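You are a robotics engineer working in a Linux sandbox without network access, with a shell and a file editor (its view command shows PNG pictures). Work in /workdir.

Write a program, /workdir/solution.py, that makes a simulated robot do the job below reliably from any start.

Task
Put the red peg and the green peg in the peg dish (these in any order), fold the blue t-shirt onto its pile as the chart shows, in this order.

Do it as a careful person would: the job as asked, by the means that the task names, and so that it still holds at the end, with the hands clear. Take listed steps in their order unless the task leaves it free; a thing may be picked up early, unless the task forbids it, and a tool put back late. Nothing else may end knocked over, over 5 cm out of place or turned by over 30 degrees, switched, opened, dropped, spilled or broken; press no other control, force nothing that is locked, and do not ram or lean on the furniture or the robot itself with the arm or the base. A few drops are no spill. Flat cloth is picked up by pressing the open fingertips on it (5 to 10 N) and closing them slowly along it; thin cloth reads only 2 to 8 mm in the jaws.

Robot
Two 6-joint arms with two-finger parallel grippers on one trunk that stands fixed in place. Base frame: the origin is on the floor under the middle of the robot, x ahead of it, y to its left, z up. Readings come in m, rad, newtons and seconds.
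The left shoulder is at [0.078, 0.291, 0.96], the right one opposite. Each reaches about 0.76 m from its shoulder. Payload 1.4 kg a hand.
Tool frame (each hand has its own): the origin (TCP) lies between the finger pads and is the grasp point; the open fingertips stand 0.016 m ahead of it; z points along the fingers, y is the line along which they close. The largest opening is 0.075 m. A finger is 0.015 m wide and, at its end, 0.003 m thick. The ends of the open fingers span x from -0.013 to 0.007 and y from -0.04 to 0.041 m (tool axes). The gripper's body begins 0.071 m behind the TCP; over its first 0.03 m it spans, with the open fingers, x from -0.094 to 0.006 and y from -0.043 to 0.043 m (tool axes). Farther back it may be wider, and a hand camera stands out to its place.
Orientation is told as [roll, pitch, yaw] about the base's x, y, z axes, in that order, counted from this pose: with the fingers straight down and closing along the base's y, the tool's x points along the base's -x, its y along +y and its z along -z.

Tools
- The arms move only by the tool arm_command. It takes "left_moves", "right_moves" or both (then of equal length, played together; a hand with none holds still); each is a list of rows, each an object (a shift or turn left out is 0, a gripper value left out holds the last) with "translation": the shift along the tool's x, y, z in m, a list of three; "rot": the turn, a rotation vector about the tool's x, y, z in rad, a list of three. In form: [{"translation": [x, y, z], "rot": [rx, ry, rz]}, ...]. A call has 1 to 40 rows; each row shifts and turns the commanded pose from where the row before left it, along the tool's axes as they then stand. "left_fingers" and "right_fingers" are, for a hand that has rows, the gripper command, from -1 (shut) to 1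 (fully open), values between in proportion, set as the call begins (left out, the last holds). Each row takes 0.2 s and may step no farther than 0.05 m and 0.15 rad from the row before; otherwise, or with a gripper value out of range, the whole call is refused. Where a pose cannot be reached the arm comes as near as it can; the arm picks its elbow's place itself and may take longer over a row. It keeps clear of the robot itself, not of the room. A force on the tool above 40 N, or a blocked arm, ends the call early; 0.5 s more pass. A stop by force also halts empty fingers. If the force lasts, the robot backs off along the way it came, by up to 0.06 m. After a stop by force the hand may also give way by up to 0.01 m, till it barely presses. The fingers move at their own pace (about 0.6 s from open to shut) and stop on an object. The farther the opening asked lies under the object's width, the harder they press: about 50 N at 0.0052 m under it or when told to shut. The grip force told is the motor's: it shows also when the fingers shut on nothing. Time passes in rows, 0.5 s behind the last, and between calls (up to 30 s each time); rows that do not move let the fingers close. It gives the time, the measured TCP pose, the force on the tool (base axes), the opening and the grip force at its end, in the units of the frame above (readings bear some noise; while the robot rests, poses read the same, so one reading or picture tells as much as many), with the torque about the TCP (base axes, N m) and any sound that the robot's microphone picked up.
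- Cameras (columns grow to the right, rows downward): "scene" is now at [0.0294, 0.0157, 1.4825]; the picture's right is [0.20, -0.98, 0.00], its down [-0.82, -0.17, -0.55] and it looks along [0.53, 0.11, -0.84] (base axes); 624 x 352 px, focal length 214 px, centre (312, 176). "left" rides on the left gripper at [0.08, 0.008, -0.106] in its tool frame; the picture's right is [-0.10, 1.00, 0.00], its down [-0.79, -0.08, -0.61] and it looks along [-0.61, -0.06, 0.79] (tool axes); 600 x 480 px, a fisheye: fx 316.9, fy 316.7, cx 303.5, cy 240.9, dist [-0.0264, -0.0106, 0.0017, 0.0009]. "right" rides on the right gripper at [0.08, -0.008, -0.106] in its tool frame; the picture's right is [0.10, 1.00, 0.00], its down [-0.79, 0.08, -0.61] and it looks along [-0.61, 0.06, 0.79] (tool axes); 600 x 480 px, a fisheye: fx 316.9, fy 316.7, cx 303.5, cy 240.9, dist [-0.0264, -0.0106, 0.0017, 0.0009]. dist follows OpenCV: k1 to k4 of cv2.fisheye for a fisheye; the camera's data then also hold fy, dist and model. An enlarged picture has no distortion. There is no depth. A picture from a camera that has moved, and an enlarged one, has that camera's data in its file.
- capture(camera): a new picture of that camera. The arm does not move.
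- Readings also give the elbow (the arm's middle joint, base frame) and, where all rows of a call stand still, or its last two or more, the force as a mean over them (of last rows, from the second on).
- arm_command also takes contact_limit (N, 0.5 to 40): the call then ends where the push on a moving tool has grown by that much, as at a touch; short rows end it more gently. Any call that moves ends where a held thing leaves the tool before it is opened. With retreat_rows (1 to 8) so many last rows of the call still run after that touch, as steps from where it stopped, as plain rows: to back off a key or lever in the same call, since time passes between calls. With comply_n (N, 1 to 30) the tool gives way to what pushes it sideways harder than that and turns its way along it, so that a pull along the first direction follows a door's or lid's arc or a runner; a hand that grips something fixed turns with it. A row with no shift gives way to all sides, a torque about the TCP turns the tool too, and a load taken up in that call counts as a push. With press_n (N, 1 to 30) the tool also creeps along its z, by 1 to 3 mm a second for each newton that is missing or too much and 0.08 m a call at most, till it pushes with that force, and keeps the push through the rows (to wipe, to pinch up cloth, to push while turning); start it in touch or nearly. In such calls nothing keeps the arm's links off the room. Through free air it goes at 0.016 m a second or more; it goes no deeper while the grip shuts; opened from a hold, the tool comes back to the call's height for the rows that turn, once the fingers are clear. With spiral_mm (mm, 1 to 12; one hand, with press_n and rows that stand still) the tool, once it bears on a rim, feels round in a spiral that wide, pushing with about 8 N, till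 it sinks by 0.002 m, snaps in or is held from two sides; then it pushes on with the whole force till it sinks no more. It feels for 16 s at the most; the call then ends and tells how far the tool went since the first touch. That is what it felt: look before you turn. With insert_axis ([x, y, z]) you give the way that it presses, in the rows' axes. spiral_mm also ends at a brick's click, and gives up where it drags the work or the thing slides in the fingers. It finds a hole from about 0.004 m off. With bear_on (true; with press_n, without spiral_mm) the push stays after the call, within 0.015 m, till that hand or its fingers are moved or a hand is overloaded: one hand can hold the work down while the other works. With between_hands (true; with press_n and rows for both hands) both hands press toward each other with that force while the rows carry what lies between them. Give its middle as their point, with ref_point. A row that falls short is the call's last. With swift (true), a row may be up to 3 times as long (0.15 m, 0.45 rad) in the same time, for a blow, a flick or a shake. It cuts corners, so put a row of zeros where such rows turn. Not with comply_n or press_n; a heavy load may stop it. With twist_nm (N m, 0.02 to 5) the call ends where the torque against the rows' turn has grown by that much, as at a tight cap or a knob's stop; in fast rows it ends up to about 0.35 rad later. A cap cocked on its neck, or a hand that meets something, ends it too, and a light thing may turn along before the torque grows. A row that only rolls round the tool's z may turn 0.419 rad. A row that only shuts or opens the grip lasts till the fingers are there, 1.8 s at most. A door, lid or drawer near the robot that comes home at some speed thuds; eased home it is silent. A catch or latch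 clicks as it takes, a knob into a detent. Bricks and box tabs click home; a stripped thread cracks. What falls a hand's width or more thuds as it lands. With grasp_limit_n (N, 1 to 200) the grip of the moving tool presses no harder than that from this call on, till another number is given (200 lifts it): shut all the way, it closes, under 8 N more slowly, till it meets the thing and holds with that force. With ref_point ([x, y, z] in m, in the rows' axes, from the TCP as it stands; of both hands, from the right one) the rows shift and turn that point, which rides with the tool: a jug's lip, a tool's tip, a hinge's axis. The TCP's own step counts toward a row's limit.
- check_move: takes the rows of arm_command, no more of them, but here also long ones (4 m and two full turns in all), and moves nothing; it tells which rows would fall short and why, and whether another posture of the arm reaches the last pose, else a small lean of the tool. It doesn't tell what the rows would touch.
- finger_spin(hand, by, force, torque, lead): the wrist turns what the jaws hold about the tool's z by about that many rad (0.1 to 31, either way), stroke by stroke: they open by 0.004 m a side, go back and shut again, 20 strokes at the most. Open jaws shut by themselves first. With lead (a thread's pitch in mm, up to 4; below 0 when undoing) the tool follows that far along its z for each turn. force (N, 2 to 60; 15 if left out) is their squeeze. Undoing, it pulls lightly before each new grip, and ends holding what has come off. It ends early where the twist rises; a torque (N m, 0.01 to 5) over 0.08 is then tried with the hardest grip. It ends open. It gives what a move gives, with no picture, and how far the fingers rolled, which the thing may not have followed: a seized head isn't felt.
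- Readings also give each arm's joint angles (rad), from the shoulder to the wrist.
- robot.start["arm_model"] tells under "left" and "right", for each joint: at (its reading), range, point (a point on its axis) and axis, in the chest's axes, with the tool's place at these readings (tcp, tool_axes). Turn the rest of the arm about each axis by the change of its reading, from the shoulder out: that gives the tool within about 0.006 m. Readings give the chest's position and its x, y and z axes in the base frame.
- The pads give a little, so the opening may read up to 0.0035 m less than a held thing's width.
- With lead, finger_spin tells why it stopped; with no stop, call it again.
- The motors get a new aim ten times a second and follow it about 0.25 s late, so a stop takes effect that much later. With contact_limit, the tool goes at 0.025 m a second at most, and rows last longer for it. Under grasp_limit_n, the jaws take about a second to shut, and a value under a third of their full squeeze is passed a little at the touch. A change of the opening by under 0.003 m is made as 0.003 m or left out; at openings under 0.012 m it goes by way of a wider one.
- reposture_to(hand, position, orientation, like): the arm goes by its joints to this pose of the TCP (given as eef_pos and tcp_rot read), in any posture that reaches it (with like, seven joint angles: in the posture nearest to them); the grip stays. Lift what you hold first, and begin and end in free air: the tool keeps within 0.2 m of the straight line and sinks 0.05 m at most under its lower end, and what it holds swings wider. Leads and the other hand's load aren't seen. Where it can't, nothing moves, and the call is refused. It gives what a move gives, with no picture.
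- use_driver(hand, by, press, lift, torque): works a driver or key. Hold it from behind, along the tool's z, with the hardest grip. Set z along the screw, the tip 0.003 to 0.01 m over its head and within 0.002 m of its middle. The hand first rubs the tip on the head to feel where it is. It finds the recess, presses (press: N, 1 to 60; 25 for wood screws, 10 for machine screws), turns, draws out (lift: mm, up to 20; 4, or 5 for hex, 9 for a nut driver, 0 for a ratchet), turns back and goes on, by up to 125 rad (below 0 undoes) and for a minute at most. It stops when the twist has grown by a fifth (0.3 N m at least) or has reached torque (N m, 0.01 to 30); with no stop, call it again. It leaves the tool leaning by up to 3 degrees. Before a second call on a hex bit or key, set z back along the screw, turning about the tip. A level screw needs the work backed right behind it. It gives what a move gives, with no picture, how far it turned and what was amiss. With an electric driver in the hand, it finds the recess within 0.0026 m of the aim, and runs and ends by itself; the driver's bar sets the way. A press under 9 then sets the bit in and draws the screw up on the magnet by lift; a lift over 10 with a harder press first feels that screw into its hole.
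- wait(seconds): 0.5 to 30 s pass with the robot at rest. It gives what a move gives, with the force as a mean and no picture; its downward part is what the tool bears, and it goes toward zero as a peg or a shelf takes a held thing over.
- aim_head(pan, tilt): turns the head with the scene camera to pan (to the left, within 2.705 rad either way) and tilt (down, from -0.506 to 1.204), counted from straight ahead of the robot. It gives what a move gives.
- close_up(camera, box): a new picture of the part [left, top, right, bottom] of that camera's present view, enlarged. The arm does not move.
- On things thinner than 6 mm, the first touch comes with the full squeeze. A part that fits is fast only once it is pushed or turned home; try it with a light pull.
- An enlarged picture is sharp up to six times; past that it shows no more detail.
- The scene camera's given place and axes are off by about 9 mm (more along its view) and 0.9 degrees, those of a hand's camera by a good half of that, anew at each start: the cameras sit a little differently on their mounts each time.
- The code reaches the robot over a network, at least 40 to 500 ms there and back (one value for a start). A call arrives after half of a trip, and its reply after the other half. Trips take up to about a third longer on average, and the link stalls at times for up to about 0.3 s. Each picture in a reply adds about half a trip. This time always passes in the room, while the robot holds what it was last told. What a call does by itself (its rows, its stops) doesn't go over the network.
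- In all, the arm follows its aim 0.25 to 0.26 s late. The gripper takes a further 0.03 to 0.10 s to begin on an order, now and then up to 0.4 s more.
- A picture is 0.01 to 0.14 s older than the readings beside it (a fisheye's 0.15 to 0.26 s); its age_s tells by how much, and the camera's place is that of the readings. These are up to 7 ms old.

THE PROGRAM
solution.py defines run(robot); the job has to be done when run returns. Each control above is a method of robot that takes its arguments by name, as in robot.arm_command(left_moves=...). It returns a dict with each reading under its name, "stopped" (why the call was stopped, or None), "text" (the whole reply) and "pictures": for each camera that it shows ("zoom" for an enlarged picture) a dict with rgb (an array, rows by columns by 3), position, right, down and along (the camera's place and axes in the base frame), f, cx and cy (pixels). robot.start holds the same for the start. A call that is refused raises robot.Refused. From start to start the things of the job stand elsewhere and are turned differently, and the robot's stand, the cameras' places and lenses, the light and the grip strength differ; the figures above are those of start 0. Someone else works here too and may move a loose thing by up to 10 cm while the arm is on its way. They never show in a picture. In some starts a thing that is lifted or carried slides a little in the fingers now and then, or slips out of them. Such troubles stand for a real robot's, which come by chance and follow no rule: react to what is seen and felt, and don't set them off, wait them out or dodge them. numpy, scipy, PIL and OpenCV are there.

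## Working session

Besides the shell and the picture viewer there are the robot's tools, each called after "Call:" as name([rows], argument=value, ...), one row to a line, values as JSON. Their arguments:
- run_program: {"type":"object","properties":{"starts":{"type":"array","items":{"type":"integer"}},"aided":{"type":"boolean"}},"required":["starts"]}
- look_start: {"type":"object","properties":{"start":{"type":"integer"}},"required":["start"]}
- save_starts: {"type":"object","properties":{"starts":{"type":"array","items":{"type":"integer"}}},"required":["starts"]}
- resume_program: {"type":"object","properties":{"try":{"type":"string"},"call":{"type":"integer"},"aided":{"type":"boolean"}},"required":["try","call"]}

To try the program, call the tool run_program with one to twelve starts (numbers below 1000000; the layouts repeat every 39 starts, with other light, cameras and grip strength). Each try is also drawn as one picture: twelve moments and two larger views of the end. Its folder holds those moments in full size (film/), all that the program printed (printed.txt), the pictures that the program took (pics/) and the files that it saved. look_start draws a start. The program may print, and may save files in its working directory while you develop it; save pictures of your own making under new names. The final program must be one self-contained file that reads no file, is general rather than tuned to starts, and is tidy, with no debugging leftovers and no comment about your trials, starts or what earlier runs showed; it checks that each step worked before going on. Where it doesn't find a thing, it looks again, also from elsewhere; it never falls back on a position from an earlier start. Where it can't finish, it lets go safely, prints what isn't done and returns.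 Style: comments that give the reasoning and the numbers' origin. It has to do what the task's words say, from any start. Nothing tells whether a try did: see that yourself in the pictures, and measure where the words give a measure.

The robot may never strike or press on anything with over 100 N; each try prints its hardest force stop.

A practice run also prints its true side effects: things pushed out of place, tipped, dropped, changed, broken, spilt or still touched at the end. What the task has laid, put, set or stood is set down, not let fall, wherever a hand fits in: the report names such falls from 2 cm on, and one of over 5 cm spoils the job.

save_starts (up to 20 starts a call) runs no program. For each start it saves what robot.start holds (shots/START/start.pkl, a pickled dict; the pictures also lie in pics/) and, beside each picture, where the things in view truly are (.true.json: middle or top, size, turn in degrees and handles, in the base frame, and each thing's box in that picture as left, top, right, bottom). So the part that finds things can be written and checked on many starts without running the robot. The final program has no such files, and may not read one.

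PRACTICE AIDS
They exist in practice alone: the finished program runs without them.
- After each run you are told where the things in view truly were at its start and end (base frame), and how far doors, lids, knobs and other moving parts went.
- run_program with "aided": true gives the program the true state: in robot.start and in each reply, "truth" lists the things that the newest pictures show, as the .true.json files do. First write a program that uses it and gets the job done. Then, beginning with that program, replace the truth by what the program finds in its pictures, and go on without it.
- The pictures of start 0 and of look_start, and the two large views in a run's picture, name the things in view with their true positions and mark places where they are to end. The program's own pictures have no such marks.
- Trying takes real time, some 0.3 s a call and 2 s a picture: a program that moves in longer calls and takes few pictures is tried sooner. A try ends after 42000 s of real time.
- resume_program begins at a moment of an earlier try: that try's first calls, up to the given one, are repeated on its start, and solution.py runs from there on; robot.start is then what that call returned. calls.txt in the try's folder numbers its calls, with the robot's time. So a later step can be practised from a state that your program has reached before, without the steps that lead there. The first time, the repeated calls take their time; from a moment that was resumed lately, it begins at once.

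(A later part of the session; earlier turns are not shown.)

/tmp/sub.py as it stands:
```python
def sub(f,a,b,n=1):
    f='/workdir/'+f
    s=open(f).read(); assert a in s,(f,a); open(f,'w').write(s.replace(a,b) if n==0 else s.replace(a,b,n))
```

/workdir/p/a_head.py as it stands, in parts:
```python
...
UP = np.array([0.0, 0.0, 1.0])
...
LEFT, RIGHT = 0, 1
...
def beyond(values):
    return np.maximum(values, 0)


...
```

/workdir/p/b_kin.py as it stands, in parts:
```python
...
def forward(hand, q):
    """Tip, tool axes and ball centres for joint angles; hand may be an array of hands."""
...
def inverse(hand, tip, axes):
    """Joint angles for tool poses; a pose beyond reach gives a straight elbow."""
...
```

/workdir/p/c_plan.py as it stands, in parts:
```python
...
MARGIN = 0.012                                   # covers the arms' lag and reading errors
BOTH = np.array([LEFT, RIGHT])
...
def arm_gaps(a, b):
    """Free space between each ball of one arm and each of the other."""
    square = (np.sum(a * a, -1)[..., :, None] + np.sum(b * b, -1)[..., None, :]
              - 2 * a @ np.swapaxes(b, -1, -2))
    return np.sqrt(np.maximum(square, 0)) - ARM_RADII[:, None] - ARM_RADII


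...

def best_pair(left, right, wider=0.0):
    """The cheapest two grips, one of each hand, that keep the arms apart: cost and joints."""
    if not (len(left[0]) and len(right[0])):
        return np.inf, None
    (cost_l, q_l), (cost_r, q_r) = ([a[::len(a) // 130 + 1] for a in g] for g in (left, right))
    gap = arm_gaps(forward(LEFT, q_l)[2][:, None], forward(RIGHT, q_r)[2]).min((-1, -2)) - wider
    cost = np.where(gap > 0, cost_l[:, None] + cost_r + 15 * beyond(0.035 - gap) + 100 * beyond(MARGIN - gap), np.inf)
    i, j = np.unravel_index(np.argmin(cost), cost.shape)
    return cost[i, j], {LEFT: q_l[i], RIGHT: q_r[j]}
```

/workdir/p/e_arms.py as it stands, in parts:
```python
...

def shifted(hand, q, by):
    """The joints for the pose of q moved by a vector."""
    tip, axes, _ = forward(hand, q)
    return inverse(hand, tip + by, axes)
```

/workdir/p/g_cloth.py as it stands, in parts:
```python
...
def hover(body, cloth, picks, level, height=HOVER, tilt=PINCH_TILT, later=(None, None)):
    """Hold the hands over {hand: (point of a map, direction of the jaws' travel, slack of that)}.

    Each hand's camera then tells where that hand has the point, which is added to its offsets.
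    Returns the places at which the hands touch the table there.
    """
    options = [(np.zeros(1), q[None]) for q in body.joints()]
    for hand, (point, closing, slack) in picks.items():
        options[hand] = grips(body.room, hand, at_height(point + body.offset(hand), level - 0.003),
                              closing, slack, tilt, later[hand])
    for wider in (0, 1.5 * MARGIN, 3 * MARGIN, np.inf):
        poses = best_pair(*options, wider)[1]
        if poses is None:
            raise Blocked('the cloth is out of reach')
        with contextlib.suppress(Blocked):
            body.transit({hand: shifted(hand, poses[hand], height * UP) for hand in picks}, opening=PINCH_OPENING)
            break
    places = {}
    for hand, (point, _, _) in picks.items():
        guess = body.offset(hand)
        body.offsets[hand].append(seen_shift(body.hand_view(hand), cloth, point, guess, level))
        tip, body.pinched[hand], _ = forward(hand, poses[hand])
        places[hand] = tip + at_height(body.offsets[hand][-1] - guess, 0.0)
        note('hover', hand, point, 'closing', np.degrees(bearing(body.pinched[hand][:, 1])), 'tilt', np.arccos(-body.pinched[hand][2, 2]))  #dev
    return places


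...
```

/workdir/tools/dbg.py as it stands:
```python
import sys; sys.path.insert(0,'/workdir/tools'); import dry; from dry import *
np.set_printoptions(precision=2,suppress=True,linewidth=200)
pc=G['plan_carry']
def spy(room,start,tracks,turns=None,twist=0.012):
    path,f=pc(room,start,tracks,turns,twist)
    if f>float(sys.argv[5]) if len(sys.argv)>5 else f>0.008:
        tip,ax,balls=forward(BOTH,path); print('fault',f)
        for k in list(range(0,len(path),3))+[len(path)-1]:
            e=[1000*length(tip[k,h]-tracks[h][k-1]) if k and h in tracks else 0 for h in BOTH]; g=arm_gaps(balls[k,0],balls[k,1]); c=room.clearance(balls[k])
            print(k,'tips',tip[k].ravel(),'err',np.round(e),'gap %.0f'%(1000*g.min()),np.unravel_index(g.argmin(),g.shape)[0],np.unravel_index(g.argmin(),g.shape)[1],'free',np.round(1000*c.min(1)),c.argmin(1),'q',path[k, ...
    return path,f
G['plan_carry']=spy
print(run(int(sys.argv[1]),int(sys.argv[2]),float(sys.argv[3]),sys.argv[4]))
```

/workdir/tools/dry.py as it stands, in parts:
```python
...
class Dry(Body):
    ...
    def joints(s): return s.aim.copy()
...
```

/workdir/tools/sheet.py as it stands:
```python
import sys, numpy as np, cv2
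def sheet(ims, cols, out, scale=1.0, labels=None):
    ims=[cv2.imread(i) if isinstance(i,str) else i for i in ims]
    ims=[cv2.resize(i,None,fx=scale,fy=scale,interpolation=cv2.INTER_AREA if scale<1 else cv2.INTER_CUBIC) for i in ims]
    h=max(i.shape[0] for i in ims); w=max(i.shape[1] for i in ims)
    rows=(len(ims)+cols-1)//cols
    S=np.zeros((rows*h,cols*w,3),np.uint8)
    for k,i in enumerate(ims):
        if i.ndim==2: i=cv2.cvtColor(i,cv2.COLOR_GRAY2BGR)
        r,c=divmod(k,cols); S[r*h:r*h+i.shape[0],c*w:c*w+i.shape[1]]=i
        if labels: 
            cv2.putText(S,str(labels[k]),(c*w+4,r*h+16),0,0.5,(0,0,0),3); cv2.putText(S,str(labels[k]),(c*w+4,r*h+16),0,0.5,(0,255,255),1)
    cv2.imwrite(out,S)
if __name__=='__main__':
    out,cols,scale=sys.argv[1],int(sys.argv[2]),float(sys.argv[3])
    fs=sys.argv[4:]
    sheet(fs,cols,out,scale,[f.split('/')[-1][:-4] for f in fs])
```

```bash
cd /workdir && cat > /tmp/ed6.py <<'EOF'
from sub import sub
sub('p/c_plan.py', '''def best_pair(left, right, wider=0.0):
    """The cheapest two grips, one of each hand, that keep the arms apart: cost and joints."""
    if not (len(left[0]) and len(right[0])):
        return np.inf, None
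    (cost_l, q_l), (cost_r, q_r) = ([a[::len(a) // 130 + 1] for a in g] for g in (left, right))
    gap = arm_gaps(forward(LEFT, q_l)[2][:, None], forward(RIGHT, q_r)[2]).min((-1, -2)) - wider
    cost = np.where(gap > 0, cost_l[:, None] + cost_r + 15 * beyond(0.035 - gap) + 100 * beyond(MARGIN - gap), np.inf)
    i, j = np.unravel_index(np.argmin(cost), cost.shape)
    return cost[i, j], {LEFT: q_l[i], RIGHT: q_r[j]}
''', '''def shifted(hand, q, by):
    """The joints for the pose of q moved by a vector."""
    tip, axes, _ = forward(hand, q)
    return inverse(hand, tip + by, axes)


def best_pair(options, rises, wider):
    """Of each hand's grips the cheapest two that keep the arms apart, also when lifted by their rises."""
    if not all(len(cost) for cost, _ in options):
        return None
    costs, poses = zip(*([a[::len(a) // 130 + 1] for a in option] for option in options))
    balls = [forward(hand, np.stack([q, shifted(hand, q, rises[hand] * UP)], 1))[2].astype(np.float32)
             for hand, q in enumerate(poses)]
    gap = np.array([arm_gaps(left, balls[RIGHT]).min((1, 2, 3)) for left in balls[LEFT]]) - wider
    cost = costs[LEFT][:, None] + costs[RIGHT] + 15 * beyond(0.035 - gap) + 100 * beyond(MARGIN - gap)
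    i, j = np.unravel_index(np.argmin(np.where(gap > 0, cost, np.inf)), cost.shape)
    return (poses[LEFT][i], poses[RIGHT][j]) if gap[i, j] > 0 else None
''')
sub('p/e_arms.py', '''def shifted(hand, q, by):
    """The joints for the pose of q moved by a vector."""
    tip, axes, _ = forward(hand, q)
    return inverse(hand, tip + by, axes)


''', '')
sub('p/g_cloth.py', 'poses = best_pair(*options, wider)[1]', 'poses = best_pair(options, [height * (hand in picks) for hand in BOTH], wider)')
EOF
PYTHONPATH=/tmp python /tmp/ed6.py; tail -5 p/e_arms.py; grep -n best_pair p/*.py; python tools/dbg.py 19 0 0.07 p 0.0 | cut -c1-230 | tail -34; time python tools/dry.py hp "(-0.03,0.02,0.07,0.12)" 19 4 16 28 2>&1 | cut -c1-100
```

```text
        if self.mounts[hand]:
            view.position += axes @ np.median(self.mounts[hand], 0)
        return view


p/c_plan.py:170:def best_pair(options, rises, wider):
p/g_cloth.py:51:        poses = best_pair(options, [height * (hand in picks) for hand in BOTH], wider)
fault 0.00031009044580168437
0 tips [ 0.32 -0.    0.82  0.46  0.    0.82] err [0 0] gap 13 21 18 free [ 15. 117.] [13  2] q [0.86 2.02 1.48] [0.95 1.77 0.7 ] z [ 0.38  0.22  0.29 -0.02] yaw [30. -3.]
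3 tips [ 0.32 -0.    0.75  0.47  0.    0.75] err [0. 0.] gap 14 7 13 free [24. 47.] [13  2] q [0.64 2.02 1.48] [0.75 1.77 0.7 ] z [ 0.38  0.22  0.29 -0.02] yaw [30. -3.]
3 tips [ 0.32 -0.    0.75  0.47  0.    0.75] err [0. 0.] gap 14 7 13 free [24. 47.] [13  2] q [0.64 2.02 1.48] [0.75 1.77 0.7 ] z [ 0.38  0.22  0.29 -0.02] yaw [30. -3.]
fault 0.0051354370506602985
0 tips [ 0.32 -0.    0.75  0.47  0.    0.75] err [0 0] gap 14 7 13 free [24. 47.] [13  2] q [0.64 2.02 1.48] [0.75 1.77 0.7 ] z [ 0.38  0.22  0.29 -0.02] yaw [30. -3.]
3 tips [ 0.32 -0.03  0.82  0.47 -0.02  0.82] err [0. 0.] gap 12 21 19 free [ 17. 113.] [13  2] q [0.95 2.02 1.51] [0.85 1.72 0.68] z [0.37 0.23 0.28 0.02] yaw [29. -6.]
6 tips [ 0.32 -0.09  0.92  0.47 -0.08  0.93] err [5. 3.] gap 12 15 18 free [ 63. 179.] [13  3] q [1.36 2.09 1.63] [0.96 1.6  0.79] z [0.46 0.19 0.31 0.12] yaw [ 33. -23.]
9 tips [ 0.36 -0.17  1.01  0.5  -0.22  1.01] err [0. 0.] gap 21 7 13 free [150. 171.] [13  3] q [1.2  1.92 1.08] [1.39 1.61 0.75] z [ 0.53 -0.24  0.29 -0.01] yaw [ 13. -37.]
12 tips [ 0.54 -0.27  1.02  0.52 -0.43  1.02] err [3. 0.] gap 47 1 13 free [132. 204.] [17 13] q [ 0.12  1.54 -0.08] [1.47 1.92 1.34] z [ 0.61 -0.77  0.19 -0.39] yaw [-72. -96.]
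12 tips [ 0.54 -0.27  1.02  0.52 -0.43  1.02] err [3. 0.] gap 47 1 13 free [132. 204.] [17 13] q [ 0.12  1.54 -0.08] [1.47 1.92 1.34] z [ 0.61 -0.77  0.19 -0.39] yaw [-72. -96.]
fault 0.007342747776051041
0 tips [ 0.54 -0.27  1.02  0.52 -0.43  1.02] err [0 0] gap 47 1 13 free [132. 204.] [17 13] q [ 0.12  1.54 -0.08] [1.47 1.92 1.34] z [ 0.61 -0.77  0.19 -0.39] yaw [-72. -96.]
3 tips [ 0.53 -0.27  1.    0.52 -0.43  1.  ] err [7. 2.] gap 64 1 13 free [132. 193.] [17 13] q [ 0.17  1.32 -0.17] [1.47 1.86 1.54] z [ 0.45 -0.86  0.13 -0.33] yaw [ -84. -107.]
6 tips [ 0.52 -0.27  0.98  0.51 -0.43  0.98] err [6. 1.] gap 64 1 13 free [130. 191.] [17 13] q [ 0.25  1.32 -0.19] [1.47 1.86 1.55] z [ 0.42 -0.84  0.06 -0.32] yaw [ -80. -106.]
9 tips [ 0.48 -0.26  0.94  0.46 -0.42  0.94] err [4. 0.] gap 58 1 13 free [129. 210.] [17 13] q [ 0.46  1.38 -0.23] [1.32 1.86 1.54] z [ 0.37 -0.77 -0.02 -0.3 ] yaw [ -77. -105.]
12 tips [ 0.38 -0.25  0.87  0.36 -0.41  0.87] err [1. 0.] gap 34 7 13 free [119. 136.] [17  7] q [ 0.76  1.54 -0.2 ] [0.88 1.85 1.48] z [ 0.28 -0.56 -0.   -0.29] yaw [ -76. -105.]
15 tips [ 0.34 -0.25  0.83  0.33 -0.41  0.83] err [0. 0.] gap 17 7 13 free [85. 64.] [9 7] q [ 0.64  1.75 -0.2 ] [0.41 1.8  1.44] z [ 0.39 -0.45  0.18 -0.32] yaw [ -80. -109.]
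18 tips [ 0.33 -0.25  0.8   0.31 -0.4   0.8 ] err [0. 0.] gap 14 7 13 free [58. 35.] [12  7] q [ 0.5   1.85 -0.19] [0.16 1.76 1.41] z [ 0.45 -0.43  0.27 -0.33] yaw [ -82. -110.]
20 tips [ 0.32 -0.25  0.8   0.3  -0.4   0.8 ] err [0. 0.] gap 14 7 13 free [45. 27.] [12  7] q [ 0.46  1.87 -0.19] [0.09 1.75 1.4 ] z [ 0.47 -0.42  0.28 -0.33] yaw [ -82. -110.]
fault 0.0059987498744465415
0 tips [ 0.32 -0.25  0.8   0.3  -0.4   0.8 ] err [0 0] gap 14 7 13 free [45. 27.] [12  7] q [ 0.46  1.87 -0.19] [0.09 1.75 1.4 ] z [ 0.47 -0.42  0.28 -0.33] yaw [ -82. -110.]
3 tips [ 0.28 -0.25  0.79  0.27 -0.4   0.79] err [0. 5.] gap 12 7 13 free [15. 11.] [9 7] q [ 0.47  1.91 -0.12] [0.24 1.7  1.2 ] z [ 0.46 -0.41  0.21 -0.27] yaw [ -82. -102.]
5 tips [ 0.28 -0.25  0.85  0.26 -0.4   0.85] err [0. 2.] gap 13 7 13 free [12. 12.] [9 8] q [ 0.56  1.91 -0.12] [0.51 1.7  1.29] z [ 0.46 -0.43  0.26 -0.3 ] yaw [ -83. -108.]
19 x 0.38 y 0.00 a -0.0 hem 0 skew 0.07: . . . . 7 . .  | [(array([ 0.41, -0.34]), np.float64(-7.081688194767061), 0.08881794279010671)]
19 x 0.38 y 0.00 a -0.0 hem 0 skew -0.03: . . 6 . .  | . . . . 7 7 .  | [(array([ 0.405, -0.33 ]), n
19 x 0.38 y 0.00 a -0.0 hem 0 skew 0.02: . . . . .  | . . . . 7 7 .  | [(array([ 0.405, -0.33 ]), np
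19 x 0.38 y 0.00 a -0.0 hem 0 skew 0.07: . . . . .  | . . . . 7 . .  | [(array([ 0.405, -0.34 ]), np
19 x 0.38 y 0.00 a -0.0 hem 0 skew 0.12: . . . . .  | . . . . 8 . .  | [(array([ 0.405, -0.34 ]), np
19 x 0.38 y 0.00 a -0.0 hem 1 skew 0.03: . . . . .  | . . . . 8 . .  | [(array([ 0.405, -0.18 ]), np
19 x 0.38 y 0.00 a -0.0 hem 1 skew -0.02: . . . . .  | . . . . 8 11 .  | [(array([ 0.405, -0.18 ]), 
19 x 0.38 y 0.00 a -0.0 hem 1 skew -0.07: . . . . .  | . . . . 10 . .  | [(array([ 0.405, -0.18 ]), 
19 x 0.38 y 0.00 a -0.0 hem 1 skew -0.12: . . . . .  | . . . . 10 11 .  | [(array([ 0.405, -0.18 ]),
4 x 0.39 y 0.00 a -0.0 hem 0 skew -0.03: . . . . .  | . . . . . 7 .  | [(array([ 0.401, -0.326]), np
4 x 0.39 y 0.00 a -0.0 hem 0 skew 0.02: . . . . .  | . . . . . 6 .  | [(array([ 0.401, -0.326]), np.
4 x 0.39 y 0.00 a -0.0 hem 0 skew 0.07: . . . . .  | . . . . . 6 .  | [(array([ 0.401, -0.326]), np.
4 x 0.39 y 0.00 a -0.0 hem 0 skew 0.12: . . . . .  | . . . . . 9 .  | [(array([ 0.401, -0.326]), np.
4 x 0.39 y 0.00 a -0.0 hem 1 skew 0.03: . . . . .  | . . . . . 7 .  | [(array([ 0.401, -0.216]), np.
4 x 0.39 y 0.00 a -0.0 hem 1 skew -0.02: . . . . .  | . . . . . 9 .  | [(array([ 0.401, -0.216]), np
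4 x 0.39 y 0.00 a -0.0 hem 1 skew -0.07: . . . . .  | . . . . . . .  | [(array([ 0.401, -0.216]), np
4 x 0.39 y 0.00 a -0.0 hem 1 skew -0.12: . . . . .  | . . . . 7 . .  | [(array([ 0.401, -0.216]), np
16 x 0.38 y 0.05 a -0.0 hem 0 skew -0.03: . . . . .  | . . . . . 9 .  | [(array([ 0.394, -0.278]), n
16 x 0.38 y 0.05 a -0.0 hem 0 skew 0.02: . . . . .  | . . . . . 9 .  | [(array([ 0.394, -0.278]), np
16 x 0.38 y 0.05 a -0.0 hem 0 skew 0.07: . . . . .  | . . . . . 7 .  | [(array([ 0.404, -0.278]), np
16 x 0.38 y 0.05 a -0.0 hem 0 skew 0.12: . . . . .  | . . . . . 6 .  | [(array([ 0.404, -0.278]), np
16 x 0.38 y 0.05 a -0.0 hem 1 skew 0.03: . . 7 . .  | . . . . . 8 .  | [(array([ 0.414, -0.218]), np
16 x 0.38 y 0.05 a -0.0 hem 1 skew -0.02: . . 6 . .  | . . . . . 8 .  | [(array([ 0.414, -0.218]), n
16 x 0.38 y 0.05 a -0.0 hem 1 skew -0.07: . . 11 12 .  | . . . . . 8 .  | [(array([ 0.414, -0.218]),
16 x 0.38 y 0.05 a -0.0 hem 1 skew -0.12: . . 7 . .  | . . . . 8 8 .  | [(array([ 0.414, -0.218]), n
28 x 0.40 y 0.00 a -0.0 hem 0 skew -0.03: . . . . .  | . . . . . 11 .  | [(array([ 0.396, -0.34 ]), 
28 x 0.40 y 0.00 a -0.0 hem 0 skew 0.02: . . . . .  | . . . . . 9 .  | [(array([ 0.396, -0.33 ]), np
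28 x 0.40 y 0.00 a -0.0 hem 0 skew 0.07: . . . . .  | . . . . . 9 .  | [(array([ 0.396, -0.33 ]), np
28 x 0.40 y 0.00 a -0.0 hem 0 skew 0.12: . . . . .  | . . . . . 9 .  | [(array([ 0.406, -0.34 ]), np
28 x 0.40 y 0.00 a -0.0 hem 1 skew 0.03: . . . . .  | . . . . . . .  | [(array([ 0.456, -0.18 ]), np
28 x 0.40 y 0.00 a -0.0 hem 1 skew -0.02: . . . . .  | . 7 . . . . .  | [(array([ 0.456, -0.18 ]), n
28 x 0.40 y 0.00 a -0.0 hem 1 skew -0.07: . . . . .  | . . . . . . .  | [(array([ 0.456, -0.18 ]), n
28 x 0.40 y 0.00 a -0.0 hem 1 skew -0.12: . . . . .  | . . . . . . .  | [(array([ 0.456, -0.18 ]), n
real	0m21.742s
user	0m38.377s
sys	0m0.397s
```

```bash
cd /workdir && grep -n "# hung\|TRUE hung\|# ROUND\|# spread" runs/025_start19/log.txt | cut -c1-330; P=runs/025_start19/pics; ls $P/*zoom.png | tail -12 | xargs python tools/sheet.py view/a.png 4 0.52; cat sim/emu.py | head -150
```

```text
46:   # hung 0.278 median 0.194 low quarter 0.138 sun 52 spread 0.365
48:   # TRUE hung {'own_corners': [[0.679, 0.247, 1.074], [0.626, 0.242, 0.869], [0.612, -0.094, 0.798], [0.7, -0.102, 1.0]], 'neck': [0.707, -0.146, 1.028], 'lies_open': 0.21, 'top_z': 1.128, 'size': None, 'centre': [0.657, 0.021, 1.0], 'yaw': None} tips [0.664 0.234 1.113] [ 0.684 -0.13   1.108]
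300:   # ROUND [np.int64(0)] area 0.0414
330:   # hung 0.302 median 0.286 low quarter 0.286 sun 0 spread 0.0
332:   # TRUE hung {'own_corners': [[0.369, -0.162, 1.146], [0.416, -0.24, 1.05], [0.475, -0.126, 0.935], [0.418, -0.123, 1.058]], 'neck': [0.36, -0.15, 1.001], 'lies_open': 0.12, 'top_z': 1.289, 'size': None, 'centre': [0.401, -0.143, 1.119], 'yaw': None} tips [ 0.392 -0.127  1.271] [ 0.161 -0.472  1.023]
340:   # ROUND [np.int64(1)] area 0.034
372:   # spread 0.2547 gain 0.0491
379:   # spread 0.3038 gain 0.0375
386:   # spread 0.3413 gain 0.019
388:   # hung 0.23 median 0.162 low quarter 0.058 sun 0 spread 0.3603
390:   # TRUE hung {'own_corners': [[0.505, 0.169, 1.075], [0.489, 0.037, 1.015], [0.527, -0.171, 1.217], [0.512, 0.111, 1.01]], 'neck': [0.509, -0.016, 1.037], 'lies_open': 0.15, 'top_z': 1.236, 'size': None, 'centre': [0.516, 0.058, 1.139], 'yaw': None} tips [0.527 0.184 1.215] [ 0.53  -0.176  1.214]
419:   # ROUND [np.int64(0)] area 0.053
455:   # spread 0.2261 gain 0.0429
462:   # spread 0.269 gain 0.03
464:   # hung 0.43 median 0.322 low quarter 0.17 sun 24 spread 0.299
466:   # TRUE hung {'own_corners': [[0.519, 0.049, 0.785], [0.452, -0.11, 0.922], [0.533, -0.143, 1.22], [0.494, 0.161, 1.014]], 'neck': [0.544, 0.093, 1.225], 'lies_open': 0.15, 'top_z': 1.245, 'size': None, 'centre': [0.524, 0.014, 1.057], 'yaw': None} tips [0.532 0.153 1.212] [ 0.534 -0.146  1.217]
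# local stand-in for the robot: soft arms, pegs, cloth, simple pictures
import numpy as np, cv2, json, os, sys, pickle, time
sys.path[:0] = ['/workdir/sim', '/workdir/tools']
from draw import *
import cloth, prog
from scipy.spatial.transform import Rotation as Rot
G = {}; exec(open('/workdir/sim/frozen.py').read(), G); forward, inverse, HANDS, DOWN, BOTH, STIFF = (G[k] for k in ('forward', 'inverse', 'HANDS', 'DOWN', 'BOTH', 'STIFFNESS'))
QLO = np.array([-2.583, -1.536, 0.035, -1.536, 0.035, -2.059]); QHI = np.array([3.019, 2.059, 3.054, 1.536, 3.107, 2.059])
def Rz(a): return Rot.from_euler('z', a).as_matrix()
LAYOUTS = pickle.load(open('/workdir/sim/layouts.pkl', 'rb')) if os.path.exists('/workdir/sim/layouts.pkl') else {}
class Emu:
    class Refused(Exception): pass
    def __init__(s, n, out=None, shirt='heap', live=True, **cp):
        s.L = L = pickle.loads(pickle.dumps(LAYOUTS[n % 39])); s.rg = rg = np.random.default_rng(n); s.out = out; s.n = 0; s.t = 0.0; s.live = live; s.awake = 0.0; s.wake = 0; s.notes = []
        s.st0 = pickle.load(open(f'/workdir/shots/{n % 39}/start.pkl', 'rb'))
        s.cmd = [(np.array(s.st0[h + '_eef_pos']), Rot.from_euler('xyz', s.st0[h + '_tcp_rot']).as_matrix() @ DOWN) for h in HANDS]
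        s.qc = np.array([inverse(h, *s.cmd[h]) for h in BOTH]); s.q = s.qc.copy(); s.qf = s.qc.copy(); s.ql = s.qc.copy()
        s.off = rg.normal(size=(2, 6)) * [0.005, 0.006, 0.008, 0.025, 0.025, 0.03]; s.sag = rg.normal(size=(2, 6, 6)) * 0.003
        s.lo = -np.array([5, 11, 18, 5, 9, 7]) * 1e-3 * rg.uniform(0.6, 1.3, (2, 6)); s.hi = np.array([4, 17, 7, 14, 6, 7]) * 1e-3 * rg.uniform(0.6, 1.3, (2, 6))
        s.w = np.full(2, 0.075); s.wc = s.w.copy(); s.F = np.zeros((2, 3)); s.pull = np.zeros((2, 3)); s.hold = [None, None]; s.pan, s.tilt = s.st0['head pan, tilt']
        s.cerr = {c: (rg.normal(size=3) * (0.0055 if c == 'scene' else 0.003), Rot.from_rotvec(rg.normal(size=3) * (0.009 if c == 'scene' else 0.005)).as_matrix()) for c in ('scene', 'left', 'right')}
        s.pegs = [[np.r_[p[:2], 0.748], Rz(p[2])] for p in L['pegs']]
        s.lasttip = np.zeros((2, 2, 2)); s.cl = Cloth(**cp); s.setboxes(); c = L['heap']
        if isinstance(shirt, str):
            X = np.load('/workdir/sim/heap.npy'); s.cl.x[:, :3] = X @ Rz(c[2]).T + [c[0], c[1], 0]
        elif isinstance(shirt, tuple): s.cl.place(np.array(shirt[:2]), shirt[2], *shirt[3:]); s.cl.settle(0.2)
        s.start = s.reply(); s.start['pictures'] = {c: s.picture(c) for c in ('scene', 'left', 'right')}; s.start['truth'] = s.truth()
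    def setboxes(s):
        L = s.L; a, d = L['front']; u = np.array([np.cos(a), np.sin(a), 0]); s.table = (u * (d + 0.39) + [0, 0, 0.72], (0.78, 1.7, 0.04), a)
        s.pile = (np.r_[L['pile'][:2], 0.761], (0.189, 0.229, 0.042), L['pile'][2]); c = L['chart']; s.chart = (np.r_[np.array(c[:2]) + 0.05 * np.array([np.cos(c[2]), np.sin(c[2])]), 0.87], (0.02, 0.42, 0.26), c[2])
        s.cl.boxes([s.table, s.pile, (np.r_[L['dish'][:2], 0.755], (0.13, 0.12, 0.03), L['dish'][2]), s.chart, ((-0.1, 0, 0.885), (0.514, 0.82, 0.02), 0)])
    def true(s, q=None):
        q = s.q if q is None else q; return forward(BOTH, q + s.off + np.einsum('hij,hj->hi', s.sag, q - [0, .6, 1.6, .7, 1.57, 0]))
    def truth(s):
        X = s.cl.x[:, :3].astype(float)
        return [dict(name='blue t-shirt', centre=X.mean(0).round(3).tolist(), top_z=round(X[:, 2].max(), 3), own_corners=[X[KEY[k]].round(3).tolist() for k in ('H1', 'H2', 'S2', 'S1')], neck=((X[KEY['N1']] + X[KEY['N2']]) / 2).round(3).tolist())] + [dict(name=n, centre=np.round(s.L[k][:2], 3).tolist(), turn_deg=round(np.degrees(s.L[k][2]))) for n, k in (('folded blue t-shirt', 'pile'), ('peg dish', 'dish'))]
    def reply(s, stopped=None):
        p, R, _ = forward(BOTH, s.q); r = dict(t=round(s.t, 1), stopped=stopped, text=stopped or '', pictures={}); s.n += 1
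        for h, k in enumerate(HANDS):
            r[k + '_eef_pos'] = p[h].round(4).tolist(); r[k + '_tcp_rot'] = Rot.from_matrix(R[h] @ DOWN.T).as_euler('xyz').round(3).tolist()
            r[k + '_contact_force'] = (s.F[h] + s.rg.normal(size=3) * 1.5).round(1).tolist(); r[k + '_gripper_width'] = round(float(s.w[h]), 4)
        return r
    def inside(s, box, p, m=0.0): return np.all(abs(Rz(box[2]).T @ (p - box[0]))[:2] < np.array(box[1][:2]) / 2 + m)
    def floor(s, p): return 0.782 if s.inside(s.pile, p, -0.012) else 0.74 if s.inside(s.table, p) else 0.0
    def say(s, m):
        if not s.notes or s.notes[-1][1] != m: s.notes.append((round(s.t, 1), m))
    def tick(s):
        dt = 0.05; s.t += dt; old = s.true(); s.ql += (s.qc - s.ql) * 0.3; s.qf = np.clip(s.qf, s.ql - s.hi, s.ql - s.lo); q = s.qf.copy(); s.F[:] = 0
        for h in BOTH:
            z = forward(h, q[h] + 1e-4 * np.vstack([np.zeros(6), np.eye(6)]))[0]; q[h] += ((z[1:] - z[0]) / 1e-4) @ s.pull[h] / STIFF * 0.5
        s.pull *= 0.8
        p, R, B = s.true(q); tip = p + 0.016 * R[..., 2]
        for h in BOTH:
            pen = s.floor(tip[h]) + 0.001 + 0.007 * abs(R[h, 2, 0]) - tip[h, 2]
            if pen > 0:
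                z = forward(h, q[h] + 1e-4 * np.vstack([np.zeros(6), np.eye(6)]))[0][:, 2]; J = (z[1:] - z[0]) / 1e-4; f = pen / (J @ (J / STIFF)); q[h] += f * J / STIFF; s.F[h, 2] = f
            if B[h, 2:, 2].min() - 0.018 < 0.738: s.say('body on the table')
            for b in B[h, :3]:
                if s.inside(s.chart, b, 0.01) and b[2] < 1.0: s.say('hit the chart')
        s.q = q; p, R, B = s.true(); w0 = s.w.copy(); A = []
        s.pushed(p, R)
        for h in BOTH:
            t = p[h] + 0.016 * R[h, :, 2]
            if s.F[h, 2] > 2.5 and s.floor(t) > 0.75 and not s.hold[h] and s.w[h] > 0.06:
                t0 = old[0][h] + 0.016 * old[1][h, :, 2]; a = Rot.from_matrix(R[h] @ old[1][h].T).as_rotvec()[2]; b = s.L['pile']
                b[0], b[1] = t[:2] + Rz(a)[:2, :2] @ (np.array(b[:2]) - t0[:2]); b[2] += a; s.setboxes()
        if G2['arm_gaps'](B[0], B[1]).min() < -0.004: s.say('arms meet')
        for h in BOTH:
            tip = p[h] + 0.016 * R[h, :, 2]; H = s.hold[h]
            if H is None and s.wc[h] < 0.005 and s.w[h] > 0.012: H = s.hold[h] = s.grab(h, p[h], R[h])
            s.w[h] += np.clip(max(s.wc[h], H['w'] if H else 0) - s.w[h], -0.125 * dt, 0.125 * dt)
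            if H and s.wc[h] > 0.005 and s.w[h] > H['w'] + 0.004:
                if 'peg' in H:
                    g = s.pegs[H['peg']]; s.say(f'peg let go {1000 * (g[0][2] - 0.748):.0f} mm up'); g[0][2] = 0.75; g[1] = Rz(np.arctan2(g[1][1, 0], g[1][0, 0]))
                s.hold[h] = H = None
            if H and 'peg' in H: s.pegs[H['peg']] = [p[h] + R[h] @ H['p'], R[h] @ H['R']]
            if H and 'ai' in H:
                f = lambda w: np.clip((H['w0'] - w) / (H['w0'] - H['w']), 0, 1); loc = lambda k: H['a'] + (H['b'] - H['a']) * [k, k, np.sqrt(max(0, 1 - (1 - k) ** 2))]
                A.append((H['ai'], H['aw'], old[0][h] + loc(f(w0[h])) @ old[1][h].T, p[h] + loc(f(s.w[h])) @ R[h].T))
        if A: s.wake = 12
        if s.wake and s.live:
            s.awake += dt
            if A:
                ai, aw, a0, a1 = (np.concatenate([a[k] for a in A]) for k in range(4)); a0, a1 = v4(a0), v4(a1); ai = np.ascontiguousarray(ai.ravel(), 'i'); aw = v4(aw)
                for k in range(5): s.cl.step(ai, aw, a0 + (a1 - a0) * np.float32(k / 5), a0 + (a1 - a0) * np.float32((k + 1) / 5))
            else: s.cl.settle(dt)
            s.wake -= 1 if s.cl.vmax < 0.05 else 0.3; s.wake = max(s.wake, 0)
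            if len(A) == 2:
                uv = [UV[a[0]].mean((0, 1)) for a in A]; d = np.linalg.norm(p[0] + 0.012 * R[0, :, 2] - p[1] - 0.012 * R[1, :, 2]); over = d - (np.linalg.norm(uv[0] - uv[1]) - 0.012)
                if over > 0: u = (p[1] - p[0]) / d; s.F[0] += u * over * 250; s.F[1] -= u * over * 250; s.pull += 0.2 * np.array([u, -u]) * over * 400
                if over > 0.05: s.say('overstretched')
        if s.out and s.wake and round(s.t * 20) % 20 == 0 and os.environ.get('FILM'): cv2.imwrite(f'{s.out}/film_{s.t:05.0f}.png', s.render(look(np.array([1.1, -0.5, 1.35]), (0.38, 0, 0.85), 480, 480, 360), 480, 360, chart=False)[..., ::-1])
    def pushed(s, p, R):
        for key, half, c2 in (('pile', np.array([0.0945, 0.1145]), 0.0064), ('dish', np.array([0.065, 0.06]), 0.003)):
            b = s.L[key]; moved = False
            for it in range(6):
                for h in BOTH:
                    for g in (-1, 1):
                        t = p[h] + R[h] @ [0, g * s.w[h] / 2, 0.016]; Q = Rz(b[2])[:2, :2]; l = Q.T @ (t[:2] - b[:2]); pen = half + 0.004 - abs(l); k = np.argmin(pen)
                        if t[2] > 0.772 or pen.min() <= 0 or pen.min() > 0.02 or (key == 'dish' and s.w[h] < 0.05 and s.hold[h]): continue
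                        n = -np.sign(l[k]) * Q[:, k]; v = t[:2] - s.lasttip[h, int(g > 0)]; r = t[:2] - b[:2]; rp = np.array([-r[1], r[0]]); M = np.eye(2) + np.outer(rp, rp) / c2
                        f = np.linalg.solve(M, v * pen[k] / (v @ n)) if it == 0 and v @ n > 0.5 * np.linalg.norm(v) + 1e-9 else n * pen[k] / (n @ M @ n)
                        if key == 'pile':
                            X = s.cl.x; on = s.inside(s.pile, X[:, :3].mean(0)) and X[:, 2].mean() > 0.78
                            if on: X[:, :2] = (X[:, :2] - b[:2]) @ Rz(rp @ f / c2)[:2, :2].T + b[:2] + f
                        else:
                            for g_ in s.pegs:
                                if np.linalg.norm(g_[0][:2] - b[:2]) < 0.06: g_[0][:2] += f
                        b[0] += f[0]; b[1] += f[1]; b[2] += rp @ f / c2; moved = True
            if moved: s.setboxes()
        s.lasttip = np.array([[(p[h] + R[h] @ [0, g * s.w[h] / 2, 0.016])[:2] for g in (-1, 1)] for h in BOTH])
    def grab(s, h, p, R):
        for k, (c, Q) in enumerate(s.pegs):
            d = R.T @ (c - p)
            u = R.T @ Q[:, 0]; e = d + u * np.clip(-(d - [0, 0, 0.008]) @ u, -0.03, 0.03)
            if abs(e[1]) < s.w[h] / 2 - 0.004 and abs(e[0]) < 0.01 and -0.02 < e[2] < 0.02:
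                d[1] = 0; return dict(peg=k, p=d, R=R.T @ Q, w=0.016)
        tip = p + 0.016 * R[:, 2]; w = s.w[h]; us = np.linspace(-0.5, 0.5, 9) * w
        if tip[2] > s.floor(tip) + 0.012: return None
        on = [u for u in us if s.cl.hits(tip + u * R[:, 1])]
        if len(on) < 3 or s.F[h, 2] < 1.5: s.say('pinch missed'); return None
        ai, aw, a, b, nl = [], [], [], [], []; span = (on[-1] - on[0]) * 0.75
        for f in (-1, -0.45, 0.45, 1):
            for dx in (-0.003, 0.003):
                o = tip + ((on[0] + on[-1]) / 2 + f * span * 0.48) * R[:, 1] + dx * R[:, 0]; hit = s.cl.hits(o); nl.append(len(hit))
                for j, (t, wt, z) in enumerate(hit):
                    ai.append(T[t]); aw.append([*wt, 0.3]); a.append(R.T @ (np.r_[o[:2], z] - p)); b.append([dx, np.sign(f) * (j + 0.55) * s.cl.th, 0.016 - 0.003 - (1 - abs(f)) * span / 2])
        return dict(ai=np.array(ai), aw=np.array(aw), a=np.array(a), b=np.array(b), w0=w, w=min(0.0016 * np.mean(nl), 0.011))
    def arm_command(s, **kw):
        k = 3 if kw.get('swift') else 1; n = max(len(kw.get(h + '_moves', [])) for h in HANDS); assert 1 <= n <= 40; s.idle(0.2)
        for h, name in enumerate(HANDS):
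            if name + '_fingers' in kw: assert -1 <= kw[name + '_fingers'] <= 1; s.wc[h] = (kw[name + '_fingers'] + 1) * 0.0375
        for i in range(n):
            q0 = s.qc.copy(); q1 = q0.copy()
            for h, name in enumerate(HANDS):
                if name + '_moves' not in kw: continue
                r = kw[name + '_moves'][i]; assert np.linalg.norm(r['translation']) <= 0.05 * k and np.linalg.norm(r['rot']) <= 0.15 * k, r
                p, R = s.cmd[h]; s.cmd[h] = (p + R @ r['translation'], R @ Rot.from_rotvec(r['rot']).as_matrix()); q1[h] = np.clip(inverse(h, *s.cmd[h]), QLO, QHI)
                e = forward(h, q1[h])
                if np.linalg.norm(e[0] - s.cmd[h][0]) > 0.002 or abs(e[1] - s.cmd[h][1]).max() > 0.02: s.say('out of reach')
            for j in range(4): s.qc = q0 + (q1 - q0) * (j + 1) / 4; s.tick()
        s.idle(0.5)
        while n == 1 and any(abs(max(s.wc[h], s.hold[h]['w'] if s.hold[h] else 0) - s.w[h]) > 1e-4 for h in BOTH): s.tick()
        return s.reply()
    def idle(s, t):
        for _ in range(round(t * 20)): s.tick()
    def wait(s, seconds): s.idle(seconds); return s.reply()
    def aim_head(s, pan, tilt): s.pan, s.tilt = pan, tilt; s.idle(1); return s.reply()
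    def reposture_to(s, hand, position, orientation, like=None):
        h = HANDS.index(hand); s.cmd[h] = (np.array(position), Rot.from_euler('xyz', orientation).as_matrix() @ DOWN); s.qc[h] = inverse(h, *s.cmd[h]); s.idle(2); return s.reply()
```

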